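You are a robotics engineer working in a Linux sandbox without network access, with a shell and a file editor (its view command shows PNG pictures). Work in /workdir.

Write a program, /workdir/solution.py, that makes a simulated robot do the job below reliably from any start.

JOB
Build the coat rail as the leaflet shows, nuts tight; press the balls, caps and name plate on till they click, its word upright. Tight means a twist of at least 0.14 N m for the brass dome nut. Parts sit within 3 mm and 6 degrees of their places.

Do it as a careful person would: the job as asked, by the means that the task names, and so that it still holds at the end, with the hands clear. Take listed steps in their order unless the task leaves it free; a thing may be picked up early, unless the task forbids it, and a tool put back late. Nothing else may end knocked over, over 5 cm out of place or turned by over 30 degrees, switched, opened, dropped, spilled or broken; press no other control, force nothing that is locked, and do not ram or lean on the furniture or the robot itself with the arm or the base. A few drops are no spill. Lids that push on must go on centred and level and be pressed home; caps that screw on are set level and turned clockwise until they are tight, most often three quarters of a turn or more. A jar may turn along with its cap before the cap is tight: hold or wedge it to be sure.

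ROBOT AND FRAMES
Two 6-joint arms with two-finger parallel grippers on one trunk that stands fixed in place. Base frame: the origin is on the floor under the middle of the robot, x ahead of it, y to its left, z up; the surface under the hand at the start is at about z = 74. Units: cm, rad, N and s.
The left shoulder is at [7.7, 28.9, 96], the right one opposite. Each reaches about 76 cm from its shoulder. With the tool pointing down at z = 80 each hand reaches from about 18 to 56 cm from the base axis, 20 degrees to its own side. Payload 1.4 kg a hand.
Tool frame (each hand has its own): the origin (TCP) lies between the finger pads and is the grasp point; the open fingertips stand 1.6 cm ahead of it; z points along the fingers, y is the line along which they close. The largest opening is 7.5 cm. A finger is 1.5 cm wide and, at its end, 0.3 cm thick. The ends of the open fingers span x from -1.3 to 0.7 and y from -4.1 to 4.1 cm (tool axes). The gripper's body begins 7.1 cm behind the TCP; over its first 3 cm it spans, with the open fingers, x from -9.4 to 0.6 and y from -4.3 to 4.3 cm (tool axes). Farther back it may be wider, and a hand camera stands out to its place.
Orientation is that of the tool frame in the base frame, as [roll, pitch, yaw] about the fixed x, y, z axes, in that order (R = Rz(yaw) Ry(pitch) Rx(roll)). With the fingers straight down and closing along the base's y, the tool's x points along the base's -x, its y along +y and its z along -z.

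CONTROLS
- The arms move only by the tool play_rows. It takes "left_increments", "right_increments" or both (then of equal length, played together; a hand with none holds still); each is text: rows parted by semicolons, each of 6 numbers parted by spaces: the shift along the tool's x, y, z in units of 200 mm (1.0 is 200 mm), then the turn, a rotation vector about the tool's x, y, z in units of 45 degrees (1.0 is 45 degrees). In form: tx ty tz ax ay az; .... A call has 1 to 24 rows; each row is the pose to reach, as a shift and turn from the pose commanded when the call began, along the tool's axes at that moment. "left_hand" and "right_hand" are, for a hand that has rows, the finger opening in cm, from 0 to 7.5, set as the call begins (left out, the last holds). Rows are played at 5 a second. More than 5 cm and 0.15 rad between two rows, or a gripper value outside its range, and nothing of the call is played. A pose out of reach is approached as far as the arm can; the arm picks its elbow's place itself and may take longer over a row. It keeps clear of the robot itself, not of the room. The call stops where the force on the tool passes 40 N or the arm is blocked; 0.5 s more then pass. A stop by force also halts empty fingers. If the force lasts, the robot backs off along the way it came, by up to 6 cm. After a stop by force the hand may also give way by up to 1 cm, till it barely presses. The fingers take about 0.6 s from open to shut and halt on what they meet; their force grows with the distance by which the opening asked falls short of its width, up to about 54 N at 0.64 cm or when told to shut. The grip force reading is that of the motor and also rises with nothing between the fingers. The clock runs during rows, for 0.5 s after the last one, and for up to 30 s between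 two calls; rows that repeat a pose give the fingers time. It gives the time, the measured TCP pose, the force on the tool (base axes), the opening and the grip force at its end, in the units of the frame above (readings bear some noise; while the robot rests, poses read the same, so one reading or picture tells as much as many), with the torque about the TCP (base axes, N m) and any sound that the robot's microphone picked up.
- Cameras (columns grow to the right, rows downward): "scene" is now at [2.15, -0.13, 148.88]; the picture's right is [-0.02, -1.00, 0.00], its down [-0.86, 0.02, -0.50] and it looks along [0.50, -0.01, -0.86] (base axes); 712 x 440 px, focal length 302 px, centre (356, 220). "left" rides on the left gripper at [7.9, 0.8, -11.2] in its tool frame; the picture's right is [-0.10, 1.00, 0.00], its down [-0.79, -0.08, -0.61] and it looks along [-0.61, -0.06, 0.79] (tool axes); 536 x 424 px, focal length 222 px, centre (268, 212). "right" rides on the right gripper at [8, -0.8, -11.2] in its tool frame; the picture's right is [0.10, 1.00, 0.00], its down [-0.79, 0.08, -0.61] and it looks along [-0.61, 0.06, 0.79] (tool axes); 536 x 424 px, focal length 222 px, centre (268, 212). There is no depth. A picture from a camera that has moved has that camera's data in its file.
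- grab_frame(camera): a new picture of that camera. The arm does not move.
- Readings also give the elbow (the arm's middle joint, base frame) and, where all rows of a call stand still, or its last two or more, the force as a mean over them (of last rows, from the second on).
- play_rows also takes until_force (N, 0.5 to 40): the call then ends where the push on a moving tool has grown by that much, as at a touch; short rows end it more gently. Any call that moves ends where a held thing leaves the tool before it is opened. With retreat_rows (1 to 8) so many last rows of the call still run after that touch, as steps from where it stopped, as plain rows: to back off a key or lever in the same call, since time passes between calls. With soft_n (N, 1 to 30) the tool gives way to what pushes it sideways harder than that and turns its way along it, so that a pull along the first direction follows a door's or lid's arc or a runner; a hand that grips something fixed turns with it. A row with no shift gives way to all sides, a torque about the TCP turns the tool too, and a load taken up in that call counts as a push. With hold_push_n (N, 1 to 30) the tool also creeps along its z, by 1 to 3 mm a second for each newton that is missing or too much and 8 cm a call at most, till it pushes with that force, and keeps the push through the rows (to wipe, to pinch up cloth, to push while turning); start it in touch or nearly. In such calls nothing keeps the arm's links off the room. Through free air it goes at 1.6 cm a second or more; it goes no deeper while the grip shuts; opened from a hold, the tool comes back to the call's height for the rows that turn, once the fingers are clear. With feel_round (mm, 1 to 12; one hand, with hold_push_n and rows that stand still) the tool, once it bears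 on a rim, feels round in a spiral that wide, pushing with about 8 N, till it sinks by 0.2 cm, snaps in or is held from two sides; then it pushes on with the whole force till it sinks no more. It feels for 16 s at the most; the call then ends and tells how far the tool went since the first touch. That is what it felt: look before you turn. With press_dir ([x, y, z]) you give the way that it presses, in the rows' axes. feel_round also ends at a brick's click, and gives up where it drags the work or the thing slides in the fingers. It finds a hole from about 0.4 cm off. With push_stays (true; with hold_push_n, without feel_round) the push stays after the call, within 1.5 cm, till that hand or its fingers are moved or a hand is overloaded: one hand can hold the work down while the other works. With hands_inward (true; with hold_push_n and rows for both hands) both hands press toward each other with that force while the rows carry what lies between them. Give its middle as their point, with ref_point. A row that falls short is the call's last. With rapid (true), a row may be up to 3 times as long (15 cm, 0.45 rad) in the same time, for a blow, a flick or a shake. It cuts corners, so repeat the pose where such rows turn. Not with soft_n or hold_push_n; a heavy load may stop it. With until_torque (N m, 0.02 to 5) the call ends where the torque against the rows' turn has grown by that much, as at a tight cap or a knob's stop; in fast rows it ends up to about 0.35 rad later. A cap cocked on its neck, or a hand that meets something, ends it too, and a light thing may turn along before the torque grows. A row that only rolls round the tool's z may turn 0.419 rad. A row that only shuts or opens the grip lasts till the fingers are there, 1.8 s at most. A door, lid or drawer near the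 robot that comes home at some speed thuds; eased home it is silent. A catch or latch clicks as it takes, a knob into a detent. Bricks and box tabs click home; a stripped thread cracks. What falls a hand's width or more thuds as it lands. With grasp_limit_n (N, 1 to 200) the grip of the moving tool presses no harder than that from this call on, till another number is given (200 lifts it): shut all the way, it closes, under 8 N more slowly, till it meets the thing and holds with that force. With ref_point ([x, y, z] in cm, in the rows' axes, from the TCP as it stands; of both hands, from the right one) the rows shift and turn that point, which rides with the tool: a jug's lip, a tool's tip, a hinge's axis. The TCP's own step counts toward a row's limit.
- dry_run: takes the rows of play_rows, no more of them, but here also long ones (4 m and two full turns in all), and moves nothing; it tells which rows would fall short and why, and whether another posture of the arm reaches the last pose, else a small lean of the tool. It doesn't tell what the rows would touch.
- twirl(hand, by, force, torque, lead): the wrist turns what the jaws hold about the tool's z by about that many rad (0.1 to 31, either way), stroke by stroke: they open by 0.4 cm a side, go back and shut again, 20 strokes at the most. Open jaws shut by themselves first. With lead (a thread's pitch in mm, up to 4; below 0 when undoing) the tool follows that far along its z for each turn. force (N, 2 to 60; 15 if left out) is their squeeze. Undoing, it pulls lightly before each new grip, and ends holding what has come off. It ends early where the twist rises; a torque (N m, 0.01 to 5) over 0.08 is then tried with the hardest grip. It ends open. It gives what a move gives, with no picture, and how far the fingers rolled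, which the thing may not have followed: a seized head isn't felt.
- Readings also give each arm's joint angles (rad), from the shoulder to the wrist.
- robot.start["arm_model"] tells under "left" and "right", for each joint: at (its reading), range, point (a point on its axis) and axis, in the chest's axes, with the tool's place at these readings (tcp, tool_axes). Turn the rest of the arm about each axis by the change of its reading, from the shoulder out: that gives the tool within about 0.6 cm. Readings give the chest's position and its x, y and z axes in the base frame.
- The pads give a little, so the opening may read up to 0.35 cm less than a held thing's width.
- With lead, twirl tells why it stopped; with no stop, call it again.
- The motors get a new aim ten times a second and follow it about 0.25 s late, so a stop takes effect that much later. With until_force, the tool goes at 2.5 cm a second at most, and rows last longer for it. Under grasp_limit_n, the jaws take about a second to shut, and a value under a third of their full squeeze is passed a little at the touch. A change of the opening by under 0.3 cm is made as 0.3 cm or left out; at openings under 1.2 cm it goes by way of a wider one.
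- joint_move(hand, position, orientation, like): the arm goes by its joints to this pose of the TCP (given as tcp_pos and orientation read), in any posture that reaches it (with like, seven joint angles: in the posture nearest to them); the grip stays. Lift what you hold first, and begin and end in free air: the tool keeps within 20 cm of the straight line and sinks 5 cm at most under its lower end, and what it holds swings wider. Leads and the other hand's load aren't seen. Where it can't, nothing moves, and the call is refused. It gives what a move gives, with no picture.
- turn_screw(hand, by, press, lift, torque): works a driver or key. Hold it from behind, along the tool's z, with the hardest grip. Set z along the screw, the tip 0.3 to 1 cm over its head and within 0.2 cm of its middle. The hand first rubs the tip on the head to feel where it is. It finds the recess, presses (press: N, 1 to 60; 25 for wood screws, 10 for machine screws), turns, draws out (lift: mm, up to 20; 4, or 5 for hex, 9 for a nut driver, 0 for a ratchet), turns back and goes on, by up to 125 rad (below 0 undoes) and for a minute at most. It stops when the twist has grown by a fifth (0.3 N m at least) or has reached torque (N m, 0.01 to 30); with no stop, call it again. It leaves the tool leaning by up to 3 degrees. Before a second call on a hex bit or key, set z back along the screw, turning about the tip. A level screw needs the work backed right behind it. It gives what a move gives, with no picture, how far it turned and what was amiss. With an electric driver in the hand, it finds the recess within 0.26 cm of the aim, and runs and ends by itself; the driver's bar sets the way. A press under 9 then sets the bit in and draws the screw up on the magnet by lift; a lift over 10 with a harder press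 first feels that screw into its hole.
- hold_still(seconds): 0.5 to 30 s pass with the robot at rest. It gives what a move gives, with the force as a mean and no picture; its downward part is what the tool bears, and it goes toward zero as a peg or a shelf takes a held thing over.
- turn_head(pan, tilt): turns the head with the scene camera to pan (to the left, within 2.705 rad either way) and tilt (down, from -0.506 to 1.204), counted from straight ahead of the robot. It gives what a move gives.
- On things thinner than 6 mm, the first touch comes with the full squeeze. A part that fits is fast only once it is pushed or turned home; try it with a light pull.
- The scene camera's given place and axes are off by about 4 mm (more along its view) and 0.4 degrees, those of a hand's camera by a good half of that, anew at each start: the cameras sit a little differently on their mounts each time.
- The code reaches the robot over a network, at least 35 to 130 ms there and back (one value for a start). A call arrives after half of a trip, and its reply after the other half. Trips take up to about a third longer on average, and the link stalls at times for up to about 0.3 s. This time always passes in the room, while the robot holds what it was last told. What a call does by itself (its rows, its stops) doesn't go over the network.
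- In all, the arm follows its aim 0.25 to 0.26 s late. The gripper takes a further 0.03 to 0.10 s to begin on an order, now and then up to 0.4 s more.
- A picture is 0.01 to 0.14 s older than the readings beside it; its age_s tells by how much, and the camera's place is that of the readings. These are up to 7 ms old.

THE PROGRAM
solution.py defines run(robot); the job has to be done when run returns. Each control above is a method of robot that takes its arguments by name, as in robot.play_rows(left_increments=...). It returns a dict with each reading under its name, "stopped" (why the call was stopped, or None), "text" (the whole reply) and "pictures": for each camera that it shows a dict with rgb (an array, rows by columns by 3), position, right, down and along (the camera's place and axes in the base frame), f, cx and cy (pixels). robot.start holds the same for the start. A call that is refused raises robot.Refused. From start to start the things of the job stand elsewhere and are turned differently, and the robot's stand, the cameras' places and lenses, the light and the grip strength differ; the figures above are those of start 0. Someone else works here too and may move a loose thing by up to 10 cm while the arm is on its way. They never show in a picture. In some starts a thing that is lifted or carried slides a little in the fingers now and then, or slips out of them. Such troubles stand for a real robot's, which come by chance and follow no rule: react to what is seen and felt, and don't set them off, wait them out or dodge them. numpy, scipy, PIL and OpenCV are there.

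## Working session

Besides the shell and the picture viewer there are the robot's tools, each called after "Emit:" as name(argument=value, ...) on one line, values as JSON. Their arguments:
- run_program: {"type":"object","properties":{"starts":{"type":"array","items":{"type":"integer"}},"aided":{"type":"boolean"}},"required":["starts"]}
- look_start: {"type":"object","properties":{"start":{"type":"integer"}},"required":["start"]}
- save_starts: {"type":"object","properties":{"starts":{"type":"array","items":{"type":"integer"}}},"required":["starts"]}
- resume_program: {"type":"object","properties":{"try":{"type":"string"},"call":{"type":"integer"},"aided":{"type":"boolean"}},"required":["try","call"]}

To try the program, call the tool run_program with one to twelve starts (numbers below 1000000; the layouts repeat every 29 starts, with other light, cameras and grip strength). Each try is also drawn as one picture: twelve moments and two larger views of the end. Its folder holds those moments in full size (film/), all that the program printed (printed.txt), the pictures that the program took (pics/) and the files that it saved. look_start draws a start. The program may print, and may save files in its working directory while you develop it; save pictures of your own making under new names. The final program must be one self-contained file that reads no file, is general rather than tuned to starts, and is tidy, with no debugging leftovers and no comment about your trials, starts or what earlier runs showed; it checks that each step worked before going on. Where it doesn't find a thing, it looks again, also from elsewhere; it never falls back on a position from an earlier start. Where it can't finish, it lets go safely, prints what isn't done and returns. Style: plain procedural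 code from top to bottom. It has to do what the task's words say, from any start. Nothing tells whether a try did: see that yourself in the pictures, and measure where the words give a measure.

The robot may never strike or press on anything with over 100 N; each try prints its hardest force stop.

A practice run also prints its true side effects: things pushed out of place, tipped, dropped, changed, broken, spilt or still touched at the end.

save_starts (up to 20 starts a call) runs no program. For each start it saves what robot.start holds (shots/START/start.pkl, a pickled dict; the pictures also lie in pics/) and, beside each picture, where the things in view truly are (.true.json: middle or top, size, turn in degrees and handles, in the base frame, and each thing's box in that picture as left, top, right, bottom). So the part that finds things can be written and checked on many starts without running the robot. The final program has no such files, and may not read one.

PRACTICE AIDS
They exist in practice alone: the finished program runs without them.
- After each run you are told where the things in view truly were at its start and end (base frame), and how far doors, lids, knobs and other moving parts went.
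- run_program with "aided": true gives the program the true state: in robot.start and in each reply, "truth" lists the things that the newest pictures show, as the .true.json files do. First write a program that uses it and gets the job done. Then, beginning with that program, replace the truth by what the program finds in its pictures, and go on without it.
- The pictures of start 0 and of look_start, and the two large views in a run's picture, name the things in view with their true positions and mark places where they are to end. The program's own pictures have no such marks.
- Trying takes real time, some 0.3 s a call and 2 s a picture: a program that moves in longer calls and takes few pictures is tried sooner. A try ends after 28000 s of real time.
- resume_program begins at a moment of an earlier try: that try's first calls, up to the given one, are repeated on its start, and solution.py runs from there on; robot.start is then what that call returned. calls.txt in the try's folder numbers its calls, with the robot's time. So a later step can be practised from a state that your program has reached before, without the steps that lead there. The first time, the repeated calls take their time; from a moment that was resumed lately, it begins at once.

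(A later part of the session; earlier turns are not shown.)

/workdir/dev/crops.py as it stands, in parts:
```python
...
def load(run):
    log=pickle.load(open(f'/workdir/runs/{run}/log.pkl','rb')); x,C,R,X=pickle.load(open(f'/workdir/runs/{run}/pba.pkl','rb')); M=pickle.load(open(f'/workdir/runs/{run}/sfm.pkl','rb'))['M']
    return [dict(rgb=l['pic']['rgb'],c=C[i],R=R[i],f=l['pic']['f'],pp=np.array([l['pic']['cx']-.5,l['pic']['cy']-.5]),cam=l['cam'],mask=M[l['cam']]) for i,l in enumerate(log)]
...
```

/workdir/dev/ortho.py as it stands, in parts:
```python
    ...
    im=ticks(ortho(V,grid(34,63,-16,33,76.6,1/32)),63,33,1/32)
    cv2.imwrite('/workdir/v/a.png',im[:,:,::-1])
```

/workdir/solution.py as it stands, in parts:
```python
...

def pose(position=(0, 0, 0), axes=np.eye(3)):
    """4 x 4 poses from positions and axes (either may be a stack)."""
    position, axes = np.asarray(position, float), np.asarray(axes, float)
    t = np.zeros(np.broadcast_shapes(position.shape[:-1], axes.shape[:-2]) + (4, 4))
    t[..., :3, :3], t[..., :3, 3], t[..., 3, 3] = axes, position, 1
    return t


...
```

Emit:
run_program(starts=[612,613,614,615,616,617,618,619,620,621,622,623], aided=false)

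```text
start 612: the program ran to its end; ended at 2379 s after 1487 calls; force stops 0; side effects: none; picture: runs/053_start612/film.png
truly, at the start (base frame, cm): red back plate middle [34.4, 26.2, 75.7], turned -92.0 degrees; swan neck hook middle [35.0, 58.3, 77.3], turned -82.0 degrees; yellow back plate middle [34.8, 40.1, 75.7], turned -92.0 degrees; swan neck hook middle [41.0, 67.9, 77.3], turned -158.0 degrees; green back plate middle [34.2, 19.2, 75.7], turned -92.0 degrees; swan neck hook middle [31.9, 49.9, 77.3], turned -58.0 degrees; blue back plate middle [34.6, 33.1, 75.7], turned -92.0 degrees; swan neck hook middle [58.8, 57.7, 77.3], turned 3.0 degrees; brass dome nut middle [36.3, -23.3, 74.9], turned 174.0 degrees; white ball middle [26.6, -5.3, 75.0], turned -32.0 degrees; brass dome nut middle [44.9, -2.2, 75.7], turned 127.0 degrees; white ball middle [51.3, -21.5, 75.0], turned 38.0 degrees; brass dome nut middle [30.6, 5.4, 74.9], turned -149.0 degrees; white ball middle [59.1, 24.7, 75.0], turned 120.0 degrees; brass dome nut middle [31.1, 0.1, 74.9], turned -44.0 degrees; white ball middle [59.1, 10.1, 75.0], turned -117.0 degrees
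truly, at the end (base frame, cm): red back plate middle [49.7, 39.6, 76.8], turned -90.0 degrees; swan neck hook middle [48.1, 18.6, 80.3], turned -90.0 degrees; yellow back plate middle [49.7, 31.5, 76.8], turned -90.0 degrees; swan neck hook middle [48.1, 10.5, 80.3], turned -90.0 degrees; green back plate middle [49.6, 18.6, 76.8], turned -88.0 degrees; swan neck hook middle [48.1, 31.5, 80.3], turned -90.0 degrees; blue back plate middle [49.7, 10.5, 76.8], turned -90.0 degrees; swan neck hook middle [48.1, 39.5, 80.3], turned -90.0 degrees; brass dome nut middle [50.8, 18.5, 78.3], turned -118.0 degrees; white ball middle [46.5, 18.6, 84.0], turned 98.0 degrees; white ball middle [46.5, 10.5, 84.0], turned 139.0 degrees; brass dome nut middle [50.8, 39.5, 78.3], turned 14.0 degrees; white ball middle [46.5, 39.5, 84.0], turned -149.0 degrees; brass dome nut middle [50.8, 31.5, 78.3], turned -9.0 degrees; white ball middle [46.5, 31.5, 84.0], turned -122.0 degrees; copper cover cap middle [49.0, 5.8, 77.2], turned -29.0 degrees
The coat rail is built.

start 613: the program ran to its end; ended at 2339 s after 1517 calls; force stops 0; side effects: none; picture: runs/053_start613/film.png
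truly, at the start (base frame, cm): red back plate middle [38.4, 28.7, 75.7], turned -90.0 degrees; swan neck hook middle [35.6, 55.3, 77.3], turned -6.0 degrees; yellow back plate middle [38.4, 42.7, 75.7], turned -90.0 degrees; swan neck hook middle [51.3, 58.9, 77.3], turned -28.0 degrees; green back plate middle [38.4, 21.7, 75.7], turned -90.0 degrees; swan neck hook middle [57.6, 70.8, 77.3], turned 165.0 degrees; blue back plate middle [38.4, 35.7, 75.7], turned -90.0 degrees; swan neck hook middle [43.5, 73.1, 77.3], turned -71.0 degrees; brass dome nut middle [30.7, 23.5, 74.9], turned 69.0 degrees; white ball middle [65.5, 4.5, 75.0], turned 158.0 degrees; brass dome nut middle [34.7, 11.0, 74.9], turned 73.0 degrees; white ball middle [43.5, 13.0, 75.0], turned 17.0 degrees; brass dome nut middle [42.9, -17.8, 74.9], turned -76.0 degrees; white ball middle [65.1, -15.5, 75.0], turned 76.0 degrees; brass dome nut middle [64.2, 8.9, 74.9], turned -95.0 degrees; white ball middle [51.4, -21.3, 75.0], turned -140.0 degrees
truly, at the end (base frame, cm): red back plate middle [54.7, 39.6, 76.8], turned -90.0 degrees; swan neck hook middle [53.1, 31.5, 80.3], turned -90.0 degrees; yellow back plate middle [54.7, 31.5, 76.8], turned -90.0 degrees; swan neck hook middle [53.2, 39.5, 80.3], turned -90.0 degrees; green back plate middle [54.7, 18.5, 76.8], turned -90.0 degrees; swan neck hook middle [53.2, 18.5, 80.3], turned -91.0 degrees; blue back plate middle [54.7, 10.6, 76.8], turned -89.0 degrees; swan neck hook middle [53.2, 10.5, 80.3], turned -90.0 degrees; brass dome nut middle [55.9, 31.5, 78.3], turned 32.0 degrees; white ball middle [51.5, 31.5, 84.0], turned 139.0 degrees; brass dome nut middle [55.9, 18.5, 78.3], turned 170.0 degrees; white ball middle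 [51.5, 39.5, 84.0], turned -44.0 degrees; brass dome nut middle [55.8, 10.5, 78.3], turned 4.0 degrees; white ball middle [51.6, 18.6, 84.0], turned 92.0 degrees; brass dome nut middle [55.9, 39.5, 78.3], turned -58.0 degrees; white ball middle [51.6, 10.5, 84.0], turned -59.0 degrees
The coat rail is built.

start 614: the program ran to its end; ended at 2278 s after 1450 calls; force stops 0; side effects: none; picture: runs/053_start614/film.png
truly, at the start (base frame, cm): red back plate middle [29.2, 15.9, 75.7], turned -87.0 degrees; swan neck hook middle [48.1, 46.0, 77.3], turned 71.0 degrees; yellow back plate middle [28.6, 29.8, 75.7], turned -87.0 degrees; swan neck hook middle [55.4, 22.6, 77.3], turned 40.0 degrees; green back plate middle [29.6, 8.9, 75.7], turned -87.0 degrees; swan neck hook middle [59.9, 44.7, 77.3], turned -93.0 degrees; blue back plate middle [28.9, 22.9, 75.7], turned -87.0 degrees; swan neck hook middle [30.7, 42.6, 77.3], turned 10.0 degrees; brass dome nut middle [26.8, -28.1, 74.9], turned -165.0 degrees; white ball middle [19.4, 5.5, 75.0], turned 136.0 degrees; brass dome nut middle [20.1, -11.4, 74.9], turned -146.0 degrees; white ball middle [26.4, -20.9, 75.0], turned 142.0 degrees; brass dome nut middle [39.1, -16.4, 76.1], turned 180.0 degrees; white ball middle [32.1, -10.2, 75.0], turned -50.0 degrees; brass dome nut middle [28.5, 0.0, 74.8], turned 42.0 degrees; white ball middle [27.5, -9.7, 75.0], turned -169.0 degrees
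truly, at the end (base frame, cm): red back plate middle [44.6, 29.5, 76.8], turned -90.0 degrees; swan neck hook middle [43.1, 29.5, 80.3], turned -90.0 degrees; yellow back plate middle [44.5, 21.6, 76.8], turned -90.0 degrees; swan neck hook middle [43.1, 0.6, 80.3], turned -90.0 degrees; green back plate middle [44.5, 8.5, 76.8], turned -90.0 degrees; swan neck hook middle [43.1, 8.5, 80.3], turned -90.0 degrees; blue back plate middle [44.6, 0.6, 76.8], turned -90.0 degrees; swan neck hook middle [43.1, 21.6, 80.3], turned -90.0 degrees; white ball middle [41.5, 29.5, 84.0], turned 45.0 degrees; brass dome nut middle [45.8, 8.5, 78.3], turned -140.0 degrees; white ball middle [41.5, 0.6, 84.0], turned 3.0 degrees; brass dome nut middle [45.8, 21.5, 78.3], turned 150.0 degrees; white ball middle [41.5, 21.6, 84.0], turned -42.0 degrees; brass dome nut middle [45.8, 29.5, 78.3], turned 128.0 degrees; white ball middle [41.5, 8.5, 84.0], turned -19.0 degrees; copper cover cap middle [44.0, -4.2, 77.2], turned -133.0 degrees
The coat rail is built.

start 615: the program ran to its end; ended at 2163 s after 1428 calls; force stops 0; side effects: none; picture: runs/053_start615/film.png
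truly, at the start (base frame, cm): red back plate middle [29.8, 30.5, 75.7], turned -87.0 degrees; swan neck hook middle [37.9, 63.0, 77.3], turned 147.0 degrees; yellow back plate middle [29.1, 44.4, 75.7], turned -87.0 degrees; swan neck hook middle [28.9, 59.3, 77.3], turned -93.0 degrees; green back plate middle [30.1, 23.5, 75.7], turned -87.0 degrees; swan neck hook middle [29.6, 53.1, 77.3], turned 83.0 degrees; blue back plate middle [29.5, 37.5, 75.7], turned -87.0 degrees; swan neck hook middle [62.5, 75.8, 77.3], turned -113.0 degrees; brass dome nut middle [30.4, -1.4, 74.9], turned 1.0 degrees; white ball middle [31.1, -15.7, 75.0], turned 48.0 degrees; brass dome nut middle [53.2, -17.3, 74.9], turned -37.0 degrees; white ball middle [61.6, -13.5, 75.2], turned 66.0 degrees; brass dome nut middle [29.2, 17.9, 75.1], turned 84.0 degrees; white ball middle [40.2, 28.5, 75.0], turned -22.0 degrees; brass dome nut middle [31.9, 2.8, 74.9], turned 91.0 degrees; white ball middle [62.9, -6.2, 75.0], turned 126.0 degrees
truly, at the end (base frame, cm): red back plate middle [49.7, 44.5, 76.8], turned -90.0 degrees; swan neck hook middle [48.1, 44.5, 80.3], turned -89.0 degrees; yellow back plate middle [49.6, 36.6, 76.8], turned -91.0 degrees; swan neck hook middle [48.1, 23.6, 80.3], turned -91.0 degrees; green back plate middle [49.6, 23.5, 76.8], turned -90.0 degrees; swan neck hook middle [48.2, 36.6, 80.3], turned -92.0 degrees; blue back plate middle [49.6, 15.6, 76.8], turned -90.0 degrees; swan neck hook middle [48.2, 15.6, 80.3], turned -91.0 degrees; brass dome nut middle [50.9, 23.5, 78.3], turned 128.0 degrees; white ball middle [46.6, 15.6, 84.0], turned 168.0 degrees; brass dome nut middle [50.9, 15.5, 78.3], turned -12.0 degrees; white ball middle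 [46.6, 36.6, 84.0], turned 76.0 degrees; brass dome nut middle [50.9, 44.5, 78.3], turned 84.0 degrees; white ball middle [46.5, 44.5, 84.0], turned 18.0 degrees; brass dome nut middle [50.9, 36.5, 78.3], turned 143.0 degrees; white ball middle [46.5, 23.6, 84.0], turned 130.0 degrees
The coat rail is built.

start 616: the program ran to its end; ended at 2451 s after 1522 calls; force stops 0; side effects: none; picture: runs/053_start616/film.png
truly, at the start (base frame, cm): red back plate middle [28.5, 17.9, 75.7], turned -92.0 degrees; swan neck hook middle [25.1, 44.2, 77.3], turned -77.0 degrees; yellow back plate middle [28.9, 31.9, 75.7], turned -92.0 degrees; green back plate middle [28.2, 10.9, 75.7], turned -92.0 degrees; blue back plate middle [28.7, 24.9, 75.7], turned -92.0 degrees; swan neck hook middle [69.2, 56.2, 77.3], turned -119.0 degrees; brass dome nut middle [57.6, 5.0, 74.9], turned 109.0 degrees; white ball middle [38.3, -25.3, 75.0], turned -137.0 degrees; brass dome nut middle [44.2, -22.6, 74.9], turned -114.0 degrees; white ball middle [30.1, -6.1, 75.0], turned -49.0 degrees; brass dome nut middle [53.9, -15.6, 75.7], turned 78.0 degrees; white ball middle [40.2, -8.1, 76.0], turned 111.0 degrees; brass dome nut middle [28.9, 15.0, 75.4], turned 143.0 degrees; white ball middle [57.9, -1.9, 75.0], turned -68.0 degrees; copper cover cap middle [46.1, -15.3, 76.3], turned -87.0 degrees; copper cover cap middle [51.2, -3.8, 76.3], turned -87.0 degrees
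truly, at the end (base frame, cm): red back plate middle [44.5, 39.5, 76.8], turned -90.0 degrees; swan neck hook middle [43.1, 39.5, 80.3], turned -91.0 degrees; yellow back plate middle [44.5, 31.6, 76.8], turned -90.0 degrees; swan neck hook middle [43.1, 18.5, 80.3], turned -90.0 degrees; green back plate middle [44.6, 18.5, 76.8], turned -90.0 degrees; swan neck hook middle [43.1, 10.6, 80.3], turned -91.0 degrees; blue back plate middle [44.5, 10.5, 76.8], turned -90.0 degrees; swan neck hook middle [43.1, 31.6, 80.3], turned -91.0 degrees; brass dome nut middle [45.8, 39.5, 78.3], turned -80.0 degrees; white ball middle [41.5, 10.6, 84.0], turned 133.0 degrees; brass dome nut middle [45.8, 18.5, 78.3], turned 70.0 degrees; white ball middle [41.5, 31.6, 84.0], turned -48.0 degrees; brass dome nut middle [45.8, 31.5, 78.3], turned -64.0 degrees; white ball middle [41.4, 18.5, 84.0], turned 15.0 degrees; brass dome nut middle [45.8, 10.5, 78.3], turned -131.0 degrees; white ball middle [41.4, 39.6, 84.0], turned -49.0 degrees
The coat rail is built.

start 617: the program ran to its end; ended at 2379 s after 1511 calls; force stops 0; side effects: none; picture: runs/053_start617/film.png
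truly, at the start (base frame, cm): red back plate middle [32.0, 28.9, 75.7], turned -92.0 degrees; swan neck hook middle [31.3, 56.5, 77.3], turned -29.0 degrees; yellow back plate middle [32.6, 42.9, 75.7], turned -92.0 degrees; swan neck hook middle [40.6, 65.4, 77.3], turned -124.0 degrees; green back plate middle [31.7, 22.0, 75.7], turned -92.0 degrees; blue back plate middle [32.3, 35.9, 75.7], turned -92.0 degrees; swan neck hook middle [55.5, 61.1, 77.3], turned 60.0 degrees; brass dome nut middle [51.7, -4.6, 75.7], turned -30.0 degrees; white ball middle [40.5, -19.6, 75.0], turned 28.0 degrees; brass dome nut middle [47.8, -18.2, 74.9], turned -9.0 degrees; white ball middle [61.7, -2.4, 75.0], turned 162.0 degrees; brass dome nut middle [64.7, 7.9, 74.8], turned -59.0 degrees; white ball middle [25.9, 3.9, 75.0], turned -101.0 degrees; brass dome nut middle [27.6, -2.0, 74.9], turned -78.0 degrees; white ball middle [39.5, 22.3, 75.0], turned 73.0 degrees; copper cover cap middle [47.8, -11.8, 76.3], turned -88.0 degrees
truly, at the end (base frame, cm): red back plate middle [49.7, 44.6, 76.8], turned -90.0 degrees; swan neck hook middle [48.2, 36.6, 80.3], turned -90.0 degrees; yellow back plate middle [49.7, 36.5, 76.8], turned -90.0 degrees; swan neck hook middle [48.2, 23.5, 80.3], turned -90.0 degrees; green back plate middle [49.6, 23.5, 76.8], turned -91.0 degrees; swan neck hook middle [48.1, 15.5, 80.3], turned -90.0 degrees; blue back plate middle [49.6, 15.5, 76.8], turned -90.0 degrees; swan neck hook middle [48.2, 44.6, 80.3], turned -90.0 degrees; brass dome nut middle [50.8, 36.5, 78.3], turned 178.0 degrees; white ball middle [46.5, 15.5, 84.0], turned 87.0 degrees; brass dome nut middle [50.8, 15.5, 78.3], turned 169.0 degrees; white ball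 middle [46.6, 23.5, 84.0], turned 143.0 degrees; brass dome nut middle [50.8, 44.5, 78.3], turned -28.0 degrees; white ball middle [46.6, 36.6, 84.0], turned -31.0 degrees; brass dome nut middle [50.8, 23.5, 78.3], turned 45.0 degrees; white ball middle [46.5, 44.6, 84.0], turned 63.0 degrees
The coat rail is built.

start 618: the program ran to its end; ended at 3900 s after 2667 calls; force stops 0; side effects: none; picture: runs/053_start618/film.png
truly, at the start (base frame, cm): red back plate middle [48.0, 10.5, 75.7], turned -90.0 degrees; swan neck hook middle [57.6, 38.1, 77.3], turned -90.0 degrees; yellow back plate middle [48.0, 24.5, 75.7], turned -90.0 degrees; swan neck hook middle [79.7, 41.4, 77.3], turned 12.0 degrees; green back plate middle [48.0, 3.5, 75.7], turned -90.0 degrees; swan neck hook middle [73.5, 42.2, 77.3], turned 16.0 degrees; blue back plate middle [48.0, 17.5, 75.7], turned -90.0 degrees; swan neck hook middle [62.2, 49.4, 77.3], turned 71.0 degrees; brass dome nut middle [41.8, -15.6, 74.9], turned -138.0 degrees; white ball middle [43.5, -6.9, 75.0], turned -169.0 degrees; brass dome nut middle [66.2, -28.8, 75.7], turned -125.0 degrees; white ball middle [47.3, -3.8, 75.0], turned 89.0 degrees; brass dome nut middle [75.1, -31.7, 74.9], turned 73.0 degrees; white ball middle [52.8, -10.3, 75.0], turned -160.0 degrees; brass dome nut middle [40.7, 0.5, 74.9], turned -44.0 degrees; white ball middle [51.0, -26.1, 75.9], turned -138.0 degrees
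truly, at the end (base frame, cm): red back plate middle [64.6, 24.4, 76.8], turned -91.0 degrees; swan neck hook middle [63.1, 24.4, 80.3], turned -89.0 degrees; yellow back plate middle [64.7, 16.5, 76.8], turned -90.0 degrees; swan neck hook middle [63.2, 3.5, 80.3], turned -90.0 degrees; green back plate middle [64.7, 3.5, 76.8], turned -91.0 degrees; swan neck hook middle [63.2, 16.4, 80.3], turned -91.0 degrees; blue back plate middle [64.7, -4.5, 76.8], turned -90.0 degrees; swan neck hook middle [63.2, -4.5, 80.3], turned -90.0 degrees; brass dome nut middle [65.9, 16.4, 78.3], turned -41.0 degrees; white ball middle [61.6, 3.5, 84.0], turned 131.0 degrees; brass dome nut middle [65.8, 3.4, 78.3], turned -18.0 degrees; white ball middle [61.5, 24.4, 84.0], turned 70.0 degrees; brass dome nut middle [65.8, -4.6, 78.3], turned 74.0 degrees; white ball middle [61.6, 16.4, 84.0], turned -138.0 degrees; brass dome nut middle [65.9, 24.4, 78.3], turned 1.0 degrees; white ball middle [61.6, -4.5, 84.0], turned -88.0 degrees
The coat rail is built.

start 619: the program ran to its end; ended at 3186 s after 2157 calls; force stops 0; side effects: none; picture: runs/053_start619/film.png
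truly, at the start (base frame, cm): red back plate middle [42.7, 15.9, 75.7], turned -91.0 degrees; swan neck hook middle [80.1, 47.1, 77.3], turned -48.0 degrees; yellow back plate middle [42.9, 29.9, 75.7], turned -91.0 degrees; swan neck hook middle [38.8, 45.2, 77.3], turned 123.0 degrees; green back plate middle [42.6, 8.9, 75.7], turned -91.0 degrees; swan neck hook middle [55.1, 56.6, 77.3], turned 38.0 degrees; blue back plate middle [42.8, 22.9, 75.7], turned -91.0 degrees; swan neck hook middle [42.1, 53.9, 77.3], turned 105.0 degrees; brass dome nut middle [53.6, -21.9, 75.7], turned -54.0 degrees; white ball middle [40.2, 2.6, 75.1], turned 165.0 degrees; brass dome nut middle [70.2, -22.1, 74.9], turned -1.0 degrees; white ball middle [61.2, -30.0, 75.9], turned 12.0 degrees; brass dome nut middle [45.1, -10.3, 74.9], turned -163.0 degrees; white ball middle [47.7, 4.9, 75.2], turned -146.0 degrees; brass dome nut middle [42.4, -33.2, 74.9], turned 87.0 degrees; white ball middle [44.9, 8.8, 76.9], turned -45.0 degrees
truly, at the end (base frame, cm): red back plate middle [59.7, 29.5, 76.8], turned -90.0 degrees; swan neck hook middle [58.2, 29.5, 80.3], turned -89.0 degrees; yellow back plate middle [59.6, 21.5, 76.8], turned -91.0 degrees; swan neck hook middle [58.2, 21.6, 80.3], turned -90.0 degrees; green back plate middle [59.6, 8.6, 76.8], turned -90.0 degrees; swan neck hook middle [58.1, 8.5, 80.3], turned -88.0 degrees; blue back plate middle [59.6, 0.6, 76.8], turned -90.0 degrees; swan neck hook middle [58.1, 0.5, 80.3], turned -90.0 degrees; brass dome nut middle [60.9, 8.5, 78.3], turned 18.0 degrees; white ball middle [56.5, 8.4, 84.0], turned -94.0 degrees; brass dome nut middle [60.9, 21.5, 78.3], turned 17.0 degrees; white ball middle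 [56.5, 0.5, 84.0], turned 102.0 degrees; brass dome nut middle [60.9, 29.5, 78.3], turned -72.0 degrees; white ball middle [56.6, 21.6, 84.0], turned 159.0 degrees; brass dome nut middle [60.9, 0.5, 78.3], turned 164.0 degrees; white ball middle [56.6, 29.5, 84.0], turned 66.0 degrees
The coat rail is built.

start 620: the program ran to its end; ended at 2557 s after 1600 calls; force stops 0; side effects: none; picture: runs/053_start620/film.png
truly, at the start (base frame, cm): red back plate middle [32.7, 14.7, 75.7], turned -92.0 degrees; swan neck hook middle [55.9, 53.1, 77.3], turned -99.0 degrees; yellow back plate middle [33.2, 28.7, 75.7], turned -92.0 degrees; swan neck hook middle [45.9, 64.0, 77.3], turned 33.0 degrees; green back plate middle [32.5, 7.7, 75.7], turned -92.0 degrees; swan neck hook middle [35.2, 61.9, 77.3], turned 90.0 degrees; blue back plate middle [33.0, 21.7, 75.7], turned -92.0 degrees; swan neck hook middle [42.9, 49.8, 77.3], turned 15.0 degrees; brass dome nut middle [47.9, -7.0, 74.9], turned 146.0 degrees; white ball middle [58.7, -0.1, 75.0], turned -68.0 degrees; brass dome nut middle [64.3, -7.0, 74.9], turned 157.0 degrees; white ball middle [25.8, 0.0, 75.0], turned 15.0 degrees; brass dome nut middle [30.7, -2.8, 75.8], turned -57.0 degrees; white ball middle [32.8, -10.6, 75.0], turned 109.0 degrees; brass dome nut middle [35.0, -21.5, 74.8], turned -100.0 degrees; white ball middle [29.9, 1.8, 75.1], turned 156.0 degrees
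truly, at the end (base frame, cm): red back plate middle [49.6, 34.6, 76.8], turned -90.0 degrees; swan neck hook middle [48.1, 26.5, 80.3], turned -89.0 degrees; yellow back plate middle [49.6, 26.5, 76.8], turned -90.0 degrees; swan neck hook middle [48.1, 5.5, 80.3], turned -89.0 degrees; green back plate middle [49.6, 13.6, 76.8], turned -90.0 degrees; swan neck hook middle [48.2, 13.5, 80.3], turned -87.0 degrees; blue back plate middle [49.6, 5.6, 76.8], turned -91.0 degrees; swan neck hook middle [48.2, 34.6, 80.3], turned -92.0 degrees; brass dome nut middle [50.8, 34.5, 78.3], turned -137.0 degrees; white ball middle [46.6, 34.6, 84.0], turned -47.0 degrees; brass dome nut middle [50.8, 26.5, 78.3], turned 36.0 degrees; white ball middle [46.5, 13.4, 84.0], turned 85.0 degrees; white ball middle [46.5, 5.5, 84.0], turned -111.0 degrees; white ball middle [46.5, 26.5, 84.0], turned 41.0 degrees; copper cover cap middle [49.0, 0.8, 77.2], turned 78.0 degrees; copper cover cap middle [49.0, 39.2, 77.2], turned -116.0 degrees
The coat rail is built.

start 621: the program ran to its end; ended at 2075 s after 1347 calls; force stops 0; side effects: none; picture: runs/053_start621/film.png
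truly, at the start (base frame, cm): red back plate middle [31.5, 27.2, 75.7], turned -88.0 degrees; swan neck hook middle [33.5, 65.0, 77.3], turned 29.0 degrees; yellow back plate middle [31.1, 41.2, 75.7], turned -88.0 degrees; swan neck hook middle [54.3, 59.6, 77.3], turned 94.0 degrees; green back plate middle [31.6, 20.2, 75.7], turned -88.0 degrees; blue back plate middle [31.3, 34.2, 75.7], turned -88.0 degrees; swan neck hook middle [45.0, 67.8, 77.3], turned 10.0 degrees; brass dome nut middle [50.3, 4.6, 74.9], turned 136.0 degrees; white ball middle [61.2, -12.0, 75.9], turned -62.0 degrees; brass dome nut middle [50.7, -19.4, 74.9], turned 8.0 degrees; white ball middle [41.7, -3.0, 75.9], turned 109.0 degrees; brass dome nut middle [29.3, -15.3, 74.9], turned 37.0 degrees; white ball middle [57.5, 23.7, 75.0], turned -113.0 degrees; brass dome nut middle [31.4, -5.2, 74.9], turned -4.0 degrees; white ball middle [39.7, 25.4, 75.0], turned 8.0 degrees; copper cover cap middle [53.6, -11.3, 76.3], turned -98.0 degrees
truly, at the end (base frame, cm): red back plate middle [49.6, 44.6, 76.8], turned -90.0 degrees; swan neck hook middle [48.1, 23.6, 80.3], turned -92.0 degrees; yellow back plate middle [49.7, 36.6, 76.8], turned -91.0 degrees; swan neck hook middle [48.2, 44.6, 80.3], turned -91.0 degrees; green back plate middle [49.6, 23.5, 76.8], turned -90.0 degrees; swan neck hook middle [48.2, 15.5, 80.3], turned -88.0 degrees; blue back plate middle [49.7, 15.5, 76.8], turned -90.0 degrees; swan neck hook middle [48.2, 36.6, 80.3], turned -92.0 degrees; brass dome nut middle [50.8, 44.5, 78.3], turned -123.0 degrees; white ball middle [46.6, 15.4, 84.0], turned 29.0 degrees; brass dome nut middle [50.8, 23.5, 78.3], turned -158.0 degrees; white ball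 middle [46.5, 23.6, 84.0], turned 119.0 degrees; brass dome nut middle [50.8, 15.5, 78.3], turned -103.0 degrees; white ball middle [46.6, 44.6, 84.0], turned -3.0 degrees; brass dome nut middle [50.8, 36.5, 78.3], turned 66.0 degrees; white ball middle [46.6, 36.6, 84.0], turned 88.0 degrees
The coat rail is built.

start 622: the program ran to its end; ended at 2555 s after 1665 calls; force stops 0; side effects: none; picture: runs/053_start622/film.png
truly, at the start (base frame, cm): red back plate middle [30.9, 21.3, 75.7], turned -89.0 degrees; swan neck hook middle [39.3, 45.0, 77.3], turned 164.0 degrees; yellow back plate middle [30.6, 35.3, 75.7], turned -89.0 degrees; swan neck hook middle [30.5, 69.2, 77.3], turned -46.0 degrees; green back plate middle [31.0, 14.3, 75.7], turned -89.0 degrees; swan neck hook middle [70.0, 53.3, 77.3], turned -84.0 degrees; blue back plate middle [30.8, 28.3, 75.7], turned -89.0 degrees; swan neck hook middle [47.5, 55.6, 77.3], turned 19.0 degrees; brass dome nut middle [36.3, 12.9, 75.1], turned -46.0 degrees; white ball middle [36.4, -30.7, 75.0], turned 10.0 degrees; brass dome nut middle [26.1, -4.8, 74.9], turned -23.0 degrees; white ball middle [34.4, -0.2, 75.0], turned 111.0 degrees; brass dome nut middle [36.4, 3.9, 74.9], turned -169.0 degrees; white ball middle [29.6, 2.4, 75.0], turned 25.0 degrees; brass dome nut middle [47.1, -4.4, 75.3], turned -160.0 degrees; white ball middle [34.6, -16.3, 75.9], turned 40.0 degrees
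truly, at the end (base frame, cm): red back plate middle [49.7, 34.5, 76.8], turned -90.0 degrees; swan neck hook middle [48.2, 34.5, 80.3], turned -90.0 degrees; yellow back plate middle [49.7, 26.6, 76.8], turned -90.0 degrees; swan neck hook middle [48.1, 13.6, 80.3], turned -90.0 degrees; green back plate middle [49.6, 13.6, 76.8], turned -90.0 degrees; swan neck hook middle [48.1, 5.5, 80.3], turned -91.0 degrees; blue back plate middle [49.6, 5.5, 76.8], turned -91.0 degrees; swan neck hook middle [48.1, 26.5, 80.3], turned -88.0 degrees; brass dome nut middle [50.8, 13.5, 78.3], turned 166.0 degrees; white ball middle [46.5, 5.6, 84.0], turned -2.0 degrees; brass dome nut middle [50.8, 5.5, 78.3], turned 61.0 degrees; white ball middle [46.5, 26.4, 84.0], turned -179.0 degrees; brass dome nut middle [50.9, 34.5, 78.3], turned -140.0 degrees; white ball middle [46.5, 34.5, 84.0], turned -5.0 degrees; brass dome nut middle [50.8, 26.5, 78.3], turned -105.0 degrees; white ball middle [46.5, 13.6, 84.0], turned 119.0 degrees
The coat rail is built.

start 623: the program ran to its end; ended at 2354 s after 1523 calls; force stops 0; side effects: none; picture: runs/053_start623/film.png
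truly, at the start (base frame, cm): red back plate middle [33.7, 16.0, 75.7], turned -92.0 degrees; swan neck hook middle [40.9, 44.4, 77.3], turned 131.0 degrees; yellow back plate middle [34.1, 30.0, 75.7], turned -92.0 degrees; swan neck hook middle [53.8, 46.2, 77.3], turned -160.0 degrees; green back plate middle [33.5, 9.0, 75.7], turned -92.0 degrees; swan neck hook middle [62.9, 32.1, 77.3], turned -162.0 degrees; blue back plate middle [33.9, 23.0, 75.7], turned -92.0 degrees; swan neck hook middle [49.1, 61.7, 77.3], turned -151.0 degrees; brass dome nut middle [40.9, -8.2, 75.1], turned 100.0 degrees; white ball middle [33.5, -25.8, 75.0], turned 108.0 degrees; brass dome nut middle [25.1, -0.8, 74.9], turned 110.0 degrees; white ball middle [30.7, -12.3, 75.0], turned -57.0 degrees; brass dome nut middle [55.3, -9.8, 74.9], turned -38.0 degrees; white ball middle [31.4, -7.8, 75.1], turned 149.0 degrees; brass dome nut middle [59.3, 10.9, 74.9], turned 162.0 degrees; white ball middle [25.3, -14.0, 75.0], turned 137.0 degrees
truly, at the end (base frame, cm): red back plate middle [49.6, 29.5, 76.8], turned -90.0 degrees; swan neck hook middle [48.1, 21.5, 80.3], turned -89.0 degrees; yellow back plate middle [49.6, 21.5, 76.8], turned -90.0 degrees; swan neck hook middle [48.2, 29.5, 80.3], turned -90.0 degrees; green back plate middle [49.6, 8.5, 76.8], turned -90.0 degrees; swan neck hook middle [48.1, 0.5, 80.3], turned -91.0 degrees; blue back plate middle [49.6, 0.6, 76.8], turned -90.0 degrees; swan neck hook middle [48.1, 8.5, 80.3], turned -90.0 degrees; brass dome nut middle [50.8, 21.5, 78.3], turned 169.0 degrees; white ball middle [46.5, 0.6, 84.0], turned -23.0 degrees; brass dome nut middle [50.8, 0.5, 78.3], turned 29.0 degrees; white ball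 middle [46.5, 21.5, 84.0], turned -16.0 degrees; brass dome nut middle [50.8, 8.5, 78.3], turned 107.0 degrees; white ball middle [46.5, 29.5, 84.0], turned 135.0 degrees; brass dome nut middle [50.8, 29.5, 78.3], turned -141.0 degrees; white ball middle [46.4, 8.5, 84.0], turned -132.0 degrees
The coat rail is built.
```

```bash
cd /workdir; cp solution.py dev/final_053.py; cd runs; ls 053_start612/film | tail -5; python - <<'E'
import glob,cv2,numpy as np,os,json
ims=[]
rails={612:(49,25),613:(54,25),614:(44,15),615:(49,30),616:(44,25),617:(49,30),618:(64,10),619:(59,15),620:(49,20),621:(49,30),622:(49,20),623:(49,15)}
for s,rail in rails.items():
    fs=sorted(glob.glob('053_start%d/pics/*_left.png'%s)+glob.glob('053_start%d/pics/*_right.png'%s),key=lambda f:int(os.path.basename(f).split('_')[0]))
    best=None
    for f in fs[-3:]:
        j=json.load(open(f[:-4]+'.json'))
        p=np.array(j['position']); c=np.array([rail[0],rail[1],77.5])
        d=(p-c)/np.linalg.norm(p-c)
        if best is None or d[2]>best[0]: best=(d[2],f,j)
    _,f,j=best
    im=cv2.imread(f)
    u,v=np.meshgrid(np.linspace(5.5,-5.5,330),np.linspace(4,-4,240))
    P=np.stack([rail[0]+v,rail[1]+u,np.full(u.shape,77.4)],-1)-j['position']
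    z=P@j['along']; x=P@j['right']/z*j['f']+j['cx']; y=P@j['down']/z*j['f']+j['cy']
    o=cv2.remap(im,x.astype('f4'),y.astype('f4'),cv2.INTER_CUBIC)
    cv2.putText(o,str(s),(5,15),0,0.6,(0,255,255),2)
    ims.append(o)
cv2.imwrite('/workdir/v/a.png',np.vstack([np.hstack(ims[i:i+4]) for i in range(0,len(ims),4)]))
E
```

```text
07_1332s.png
08_1670s.png
09_1940s.png
10_2154s.png
11_2379s.png
```

View /workdir/v/a.png

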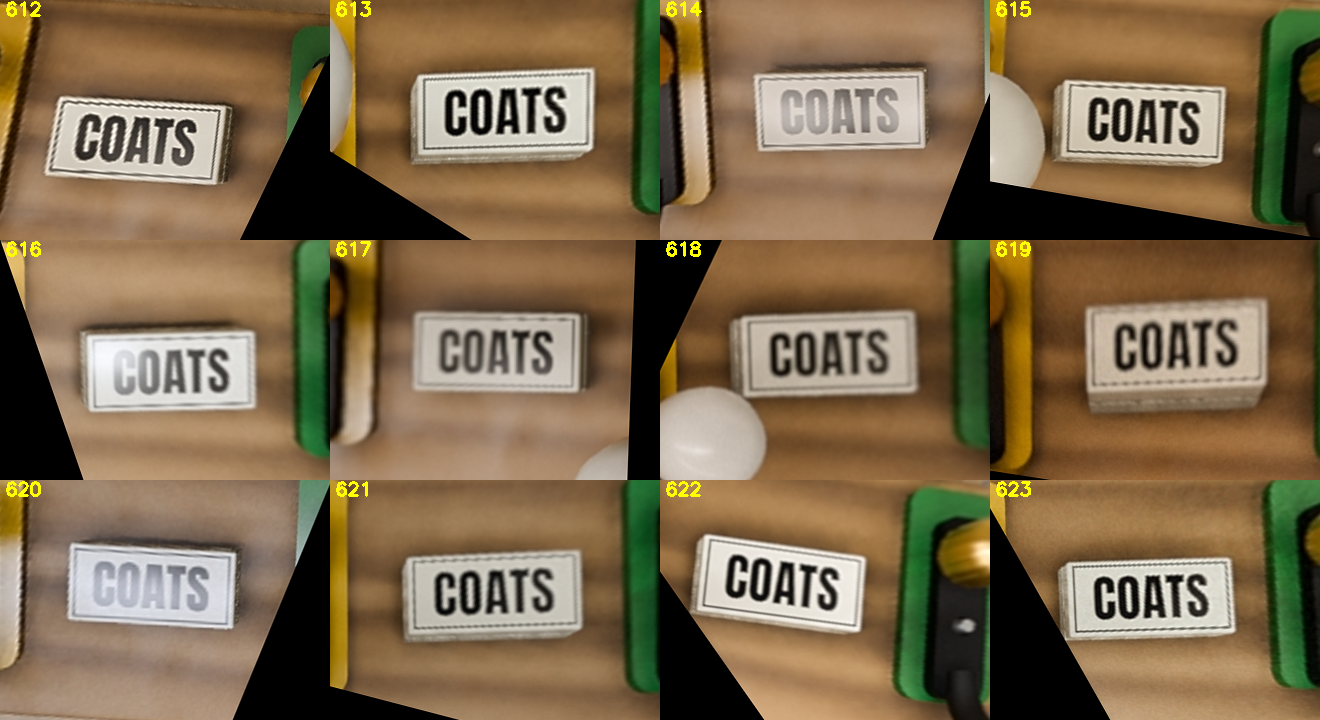

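```bash
cd /workdir/runs; python - <<'E'
import glob,cv2,numpy as np,os,json
ims=[]
rails={612:(49,25),613:(54,25),614:(44,15),615:(49,30),616:(44,25),617:(49,30),618:(64,10),619:(59,15),620:(49,20),621:(49,30),622:(49,20),623:(49,15)}
for s,rail in rails.items():
    f=sorted(glob.glob('053_start%d/pics/*_scene.png'%s),key=lambda f:int(os.path.basename(f).split('_')[0]))[-1]
    j=json.load(open(f[:-4]+'.json'))
    im=cv2.imread(sorted(glob.glob('053_start%d/film/*.png'%s))[-1])
    k=im.shape[1]/712
    u,v=np.meshgrid(np.linspace(24,-24,660),np.linspace(7,-11,200))
    P=np.stack([rail[0]+v,rail[1]+u,np.full(u.shape,77.4)],-1)-j['position']
    z=P@j['along']; x=P@j['right']/z*j['f']+j['cx']; y=P@j['down']/z*j['f']+j['cy']
    o=cv2.remap(im,(x*k).astype('f4'),(y*k).astype('f4'),cv2.INTER_CUBIC)
    cv2.putText(o,str(s),(5,15),0,0.6,(0,255,255),2)
    ims.append(o)
print(im.shape)
cv2.imwrite('/workdir/v/a.png',np.vstack([np.hstack(ims[i:i+2]) for i in range(0,len(ims),2)]))
E
```

```text
(400, 640, 3)
```

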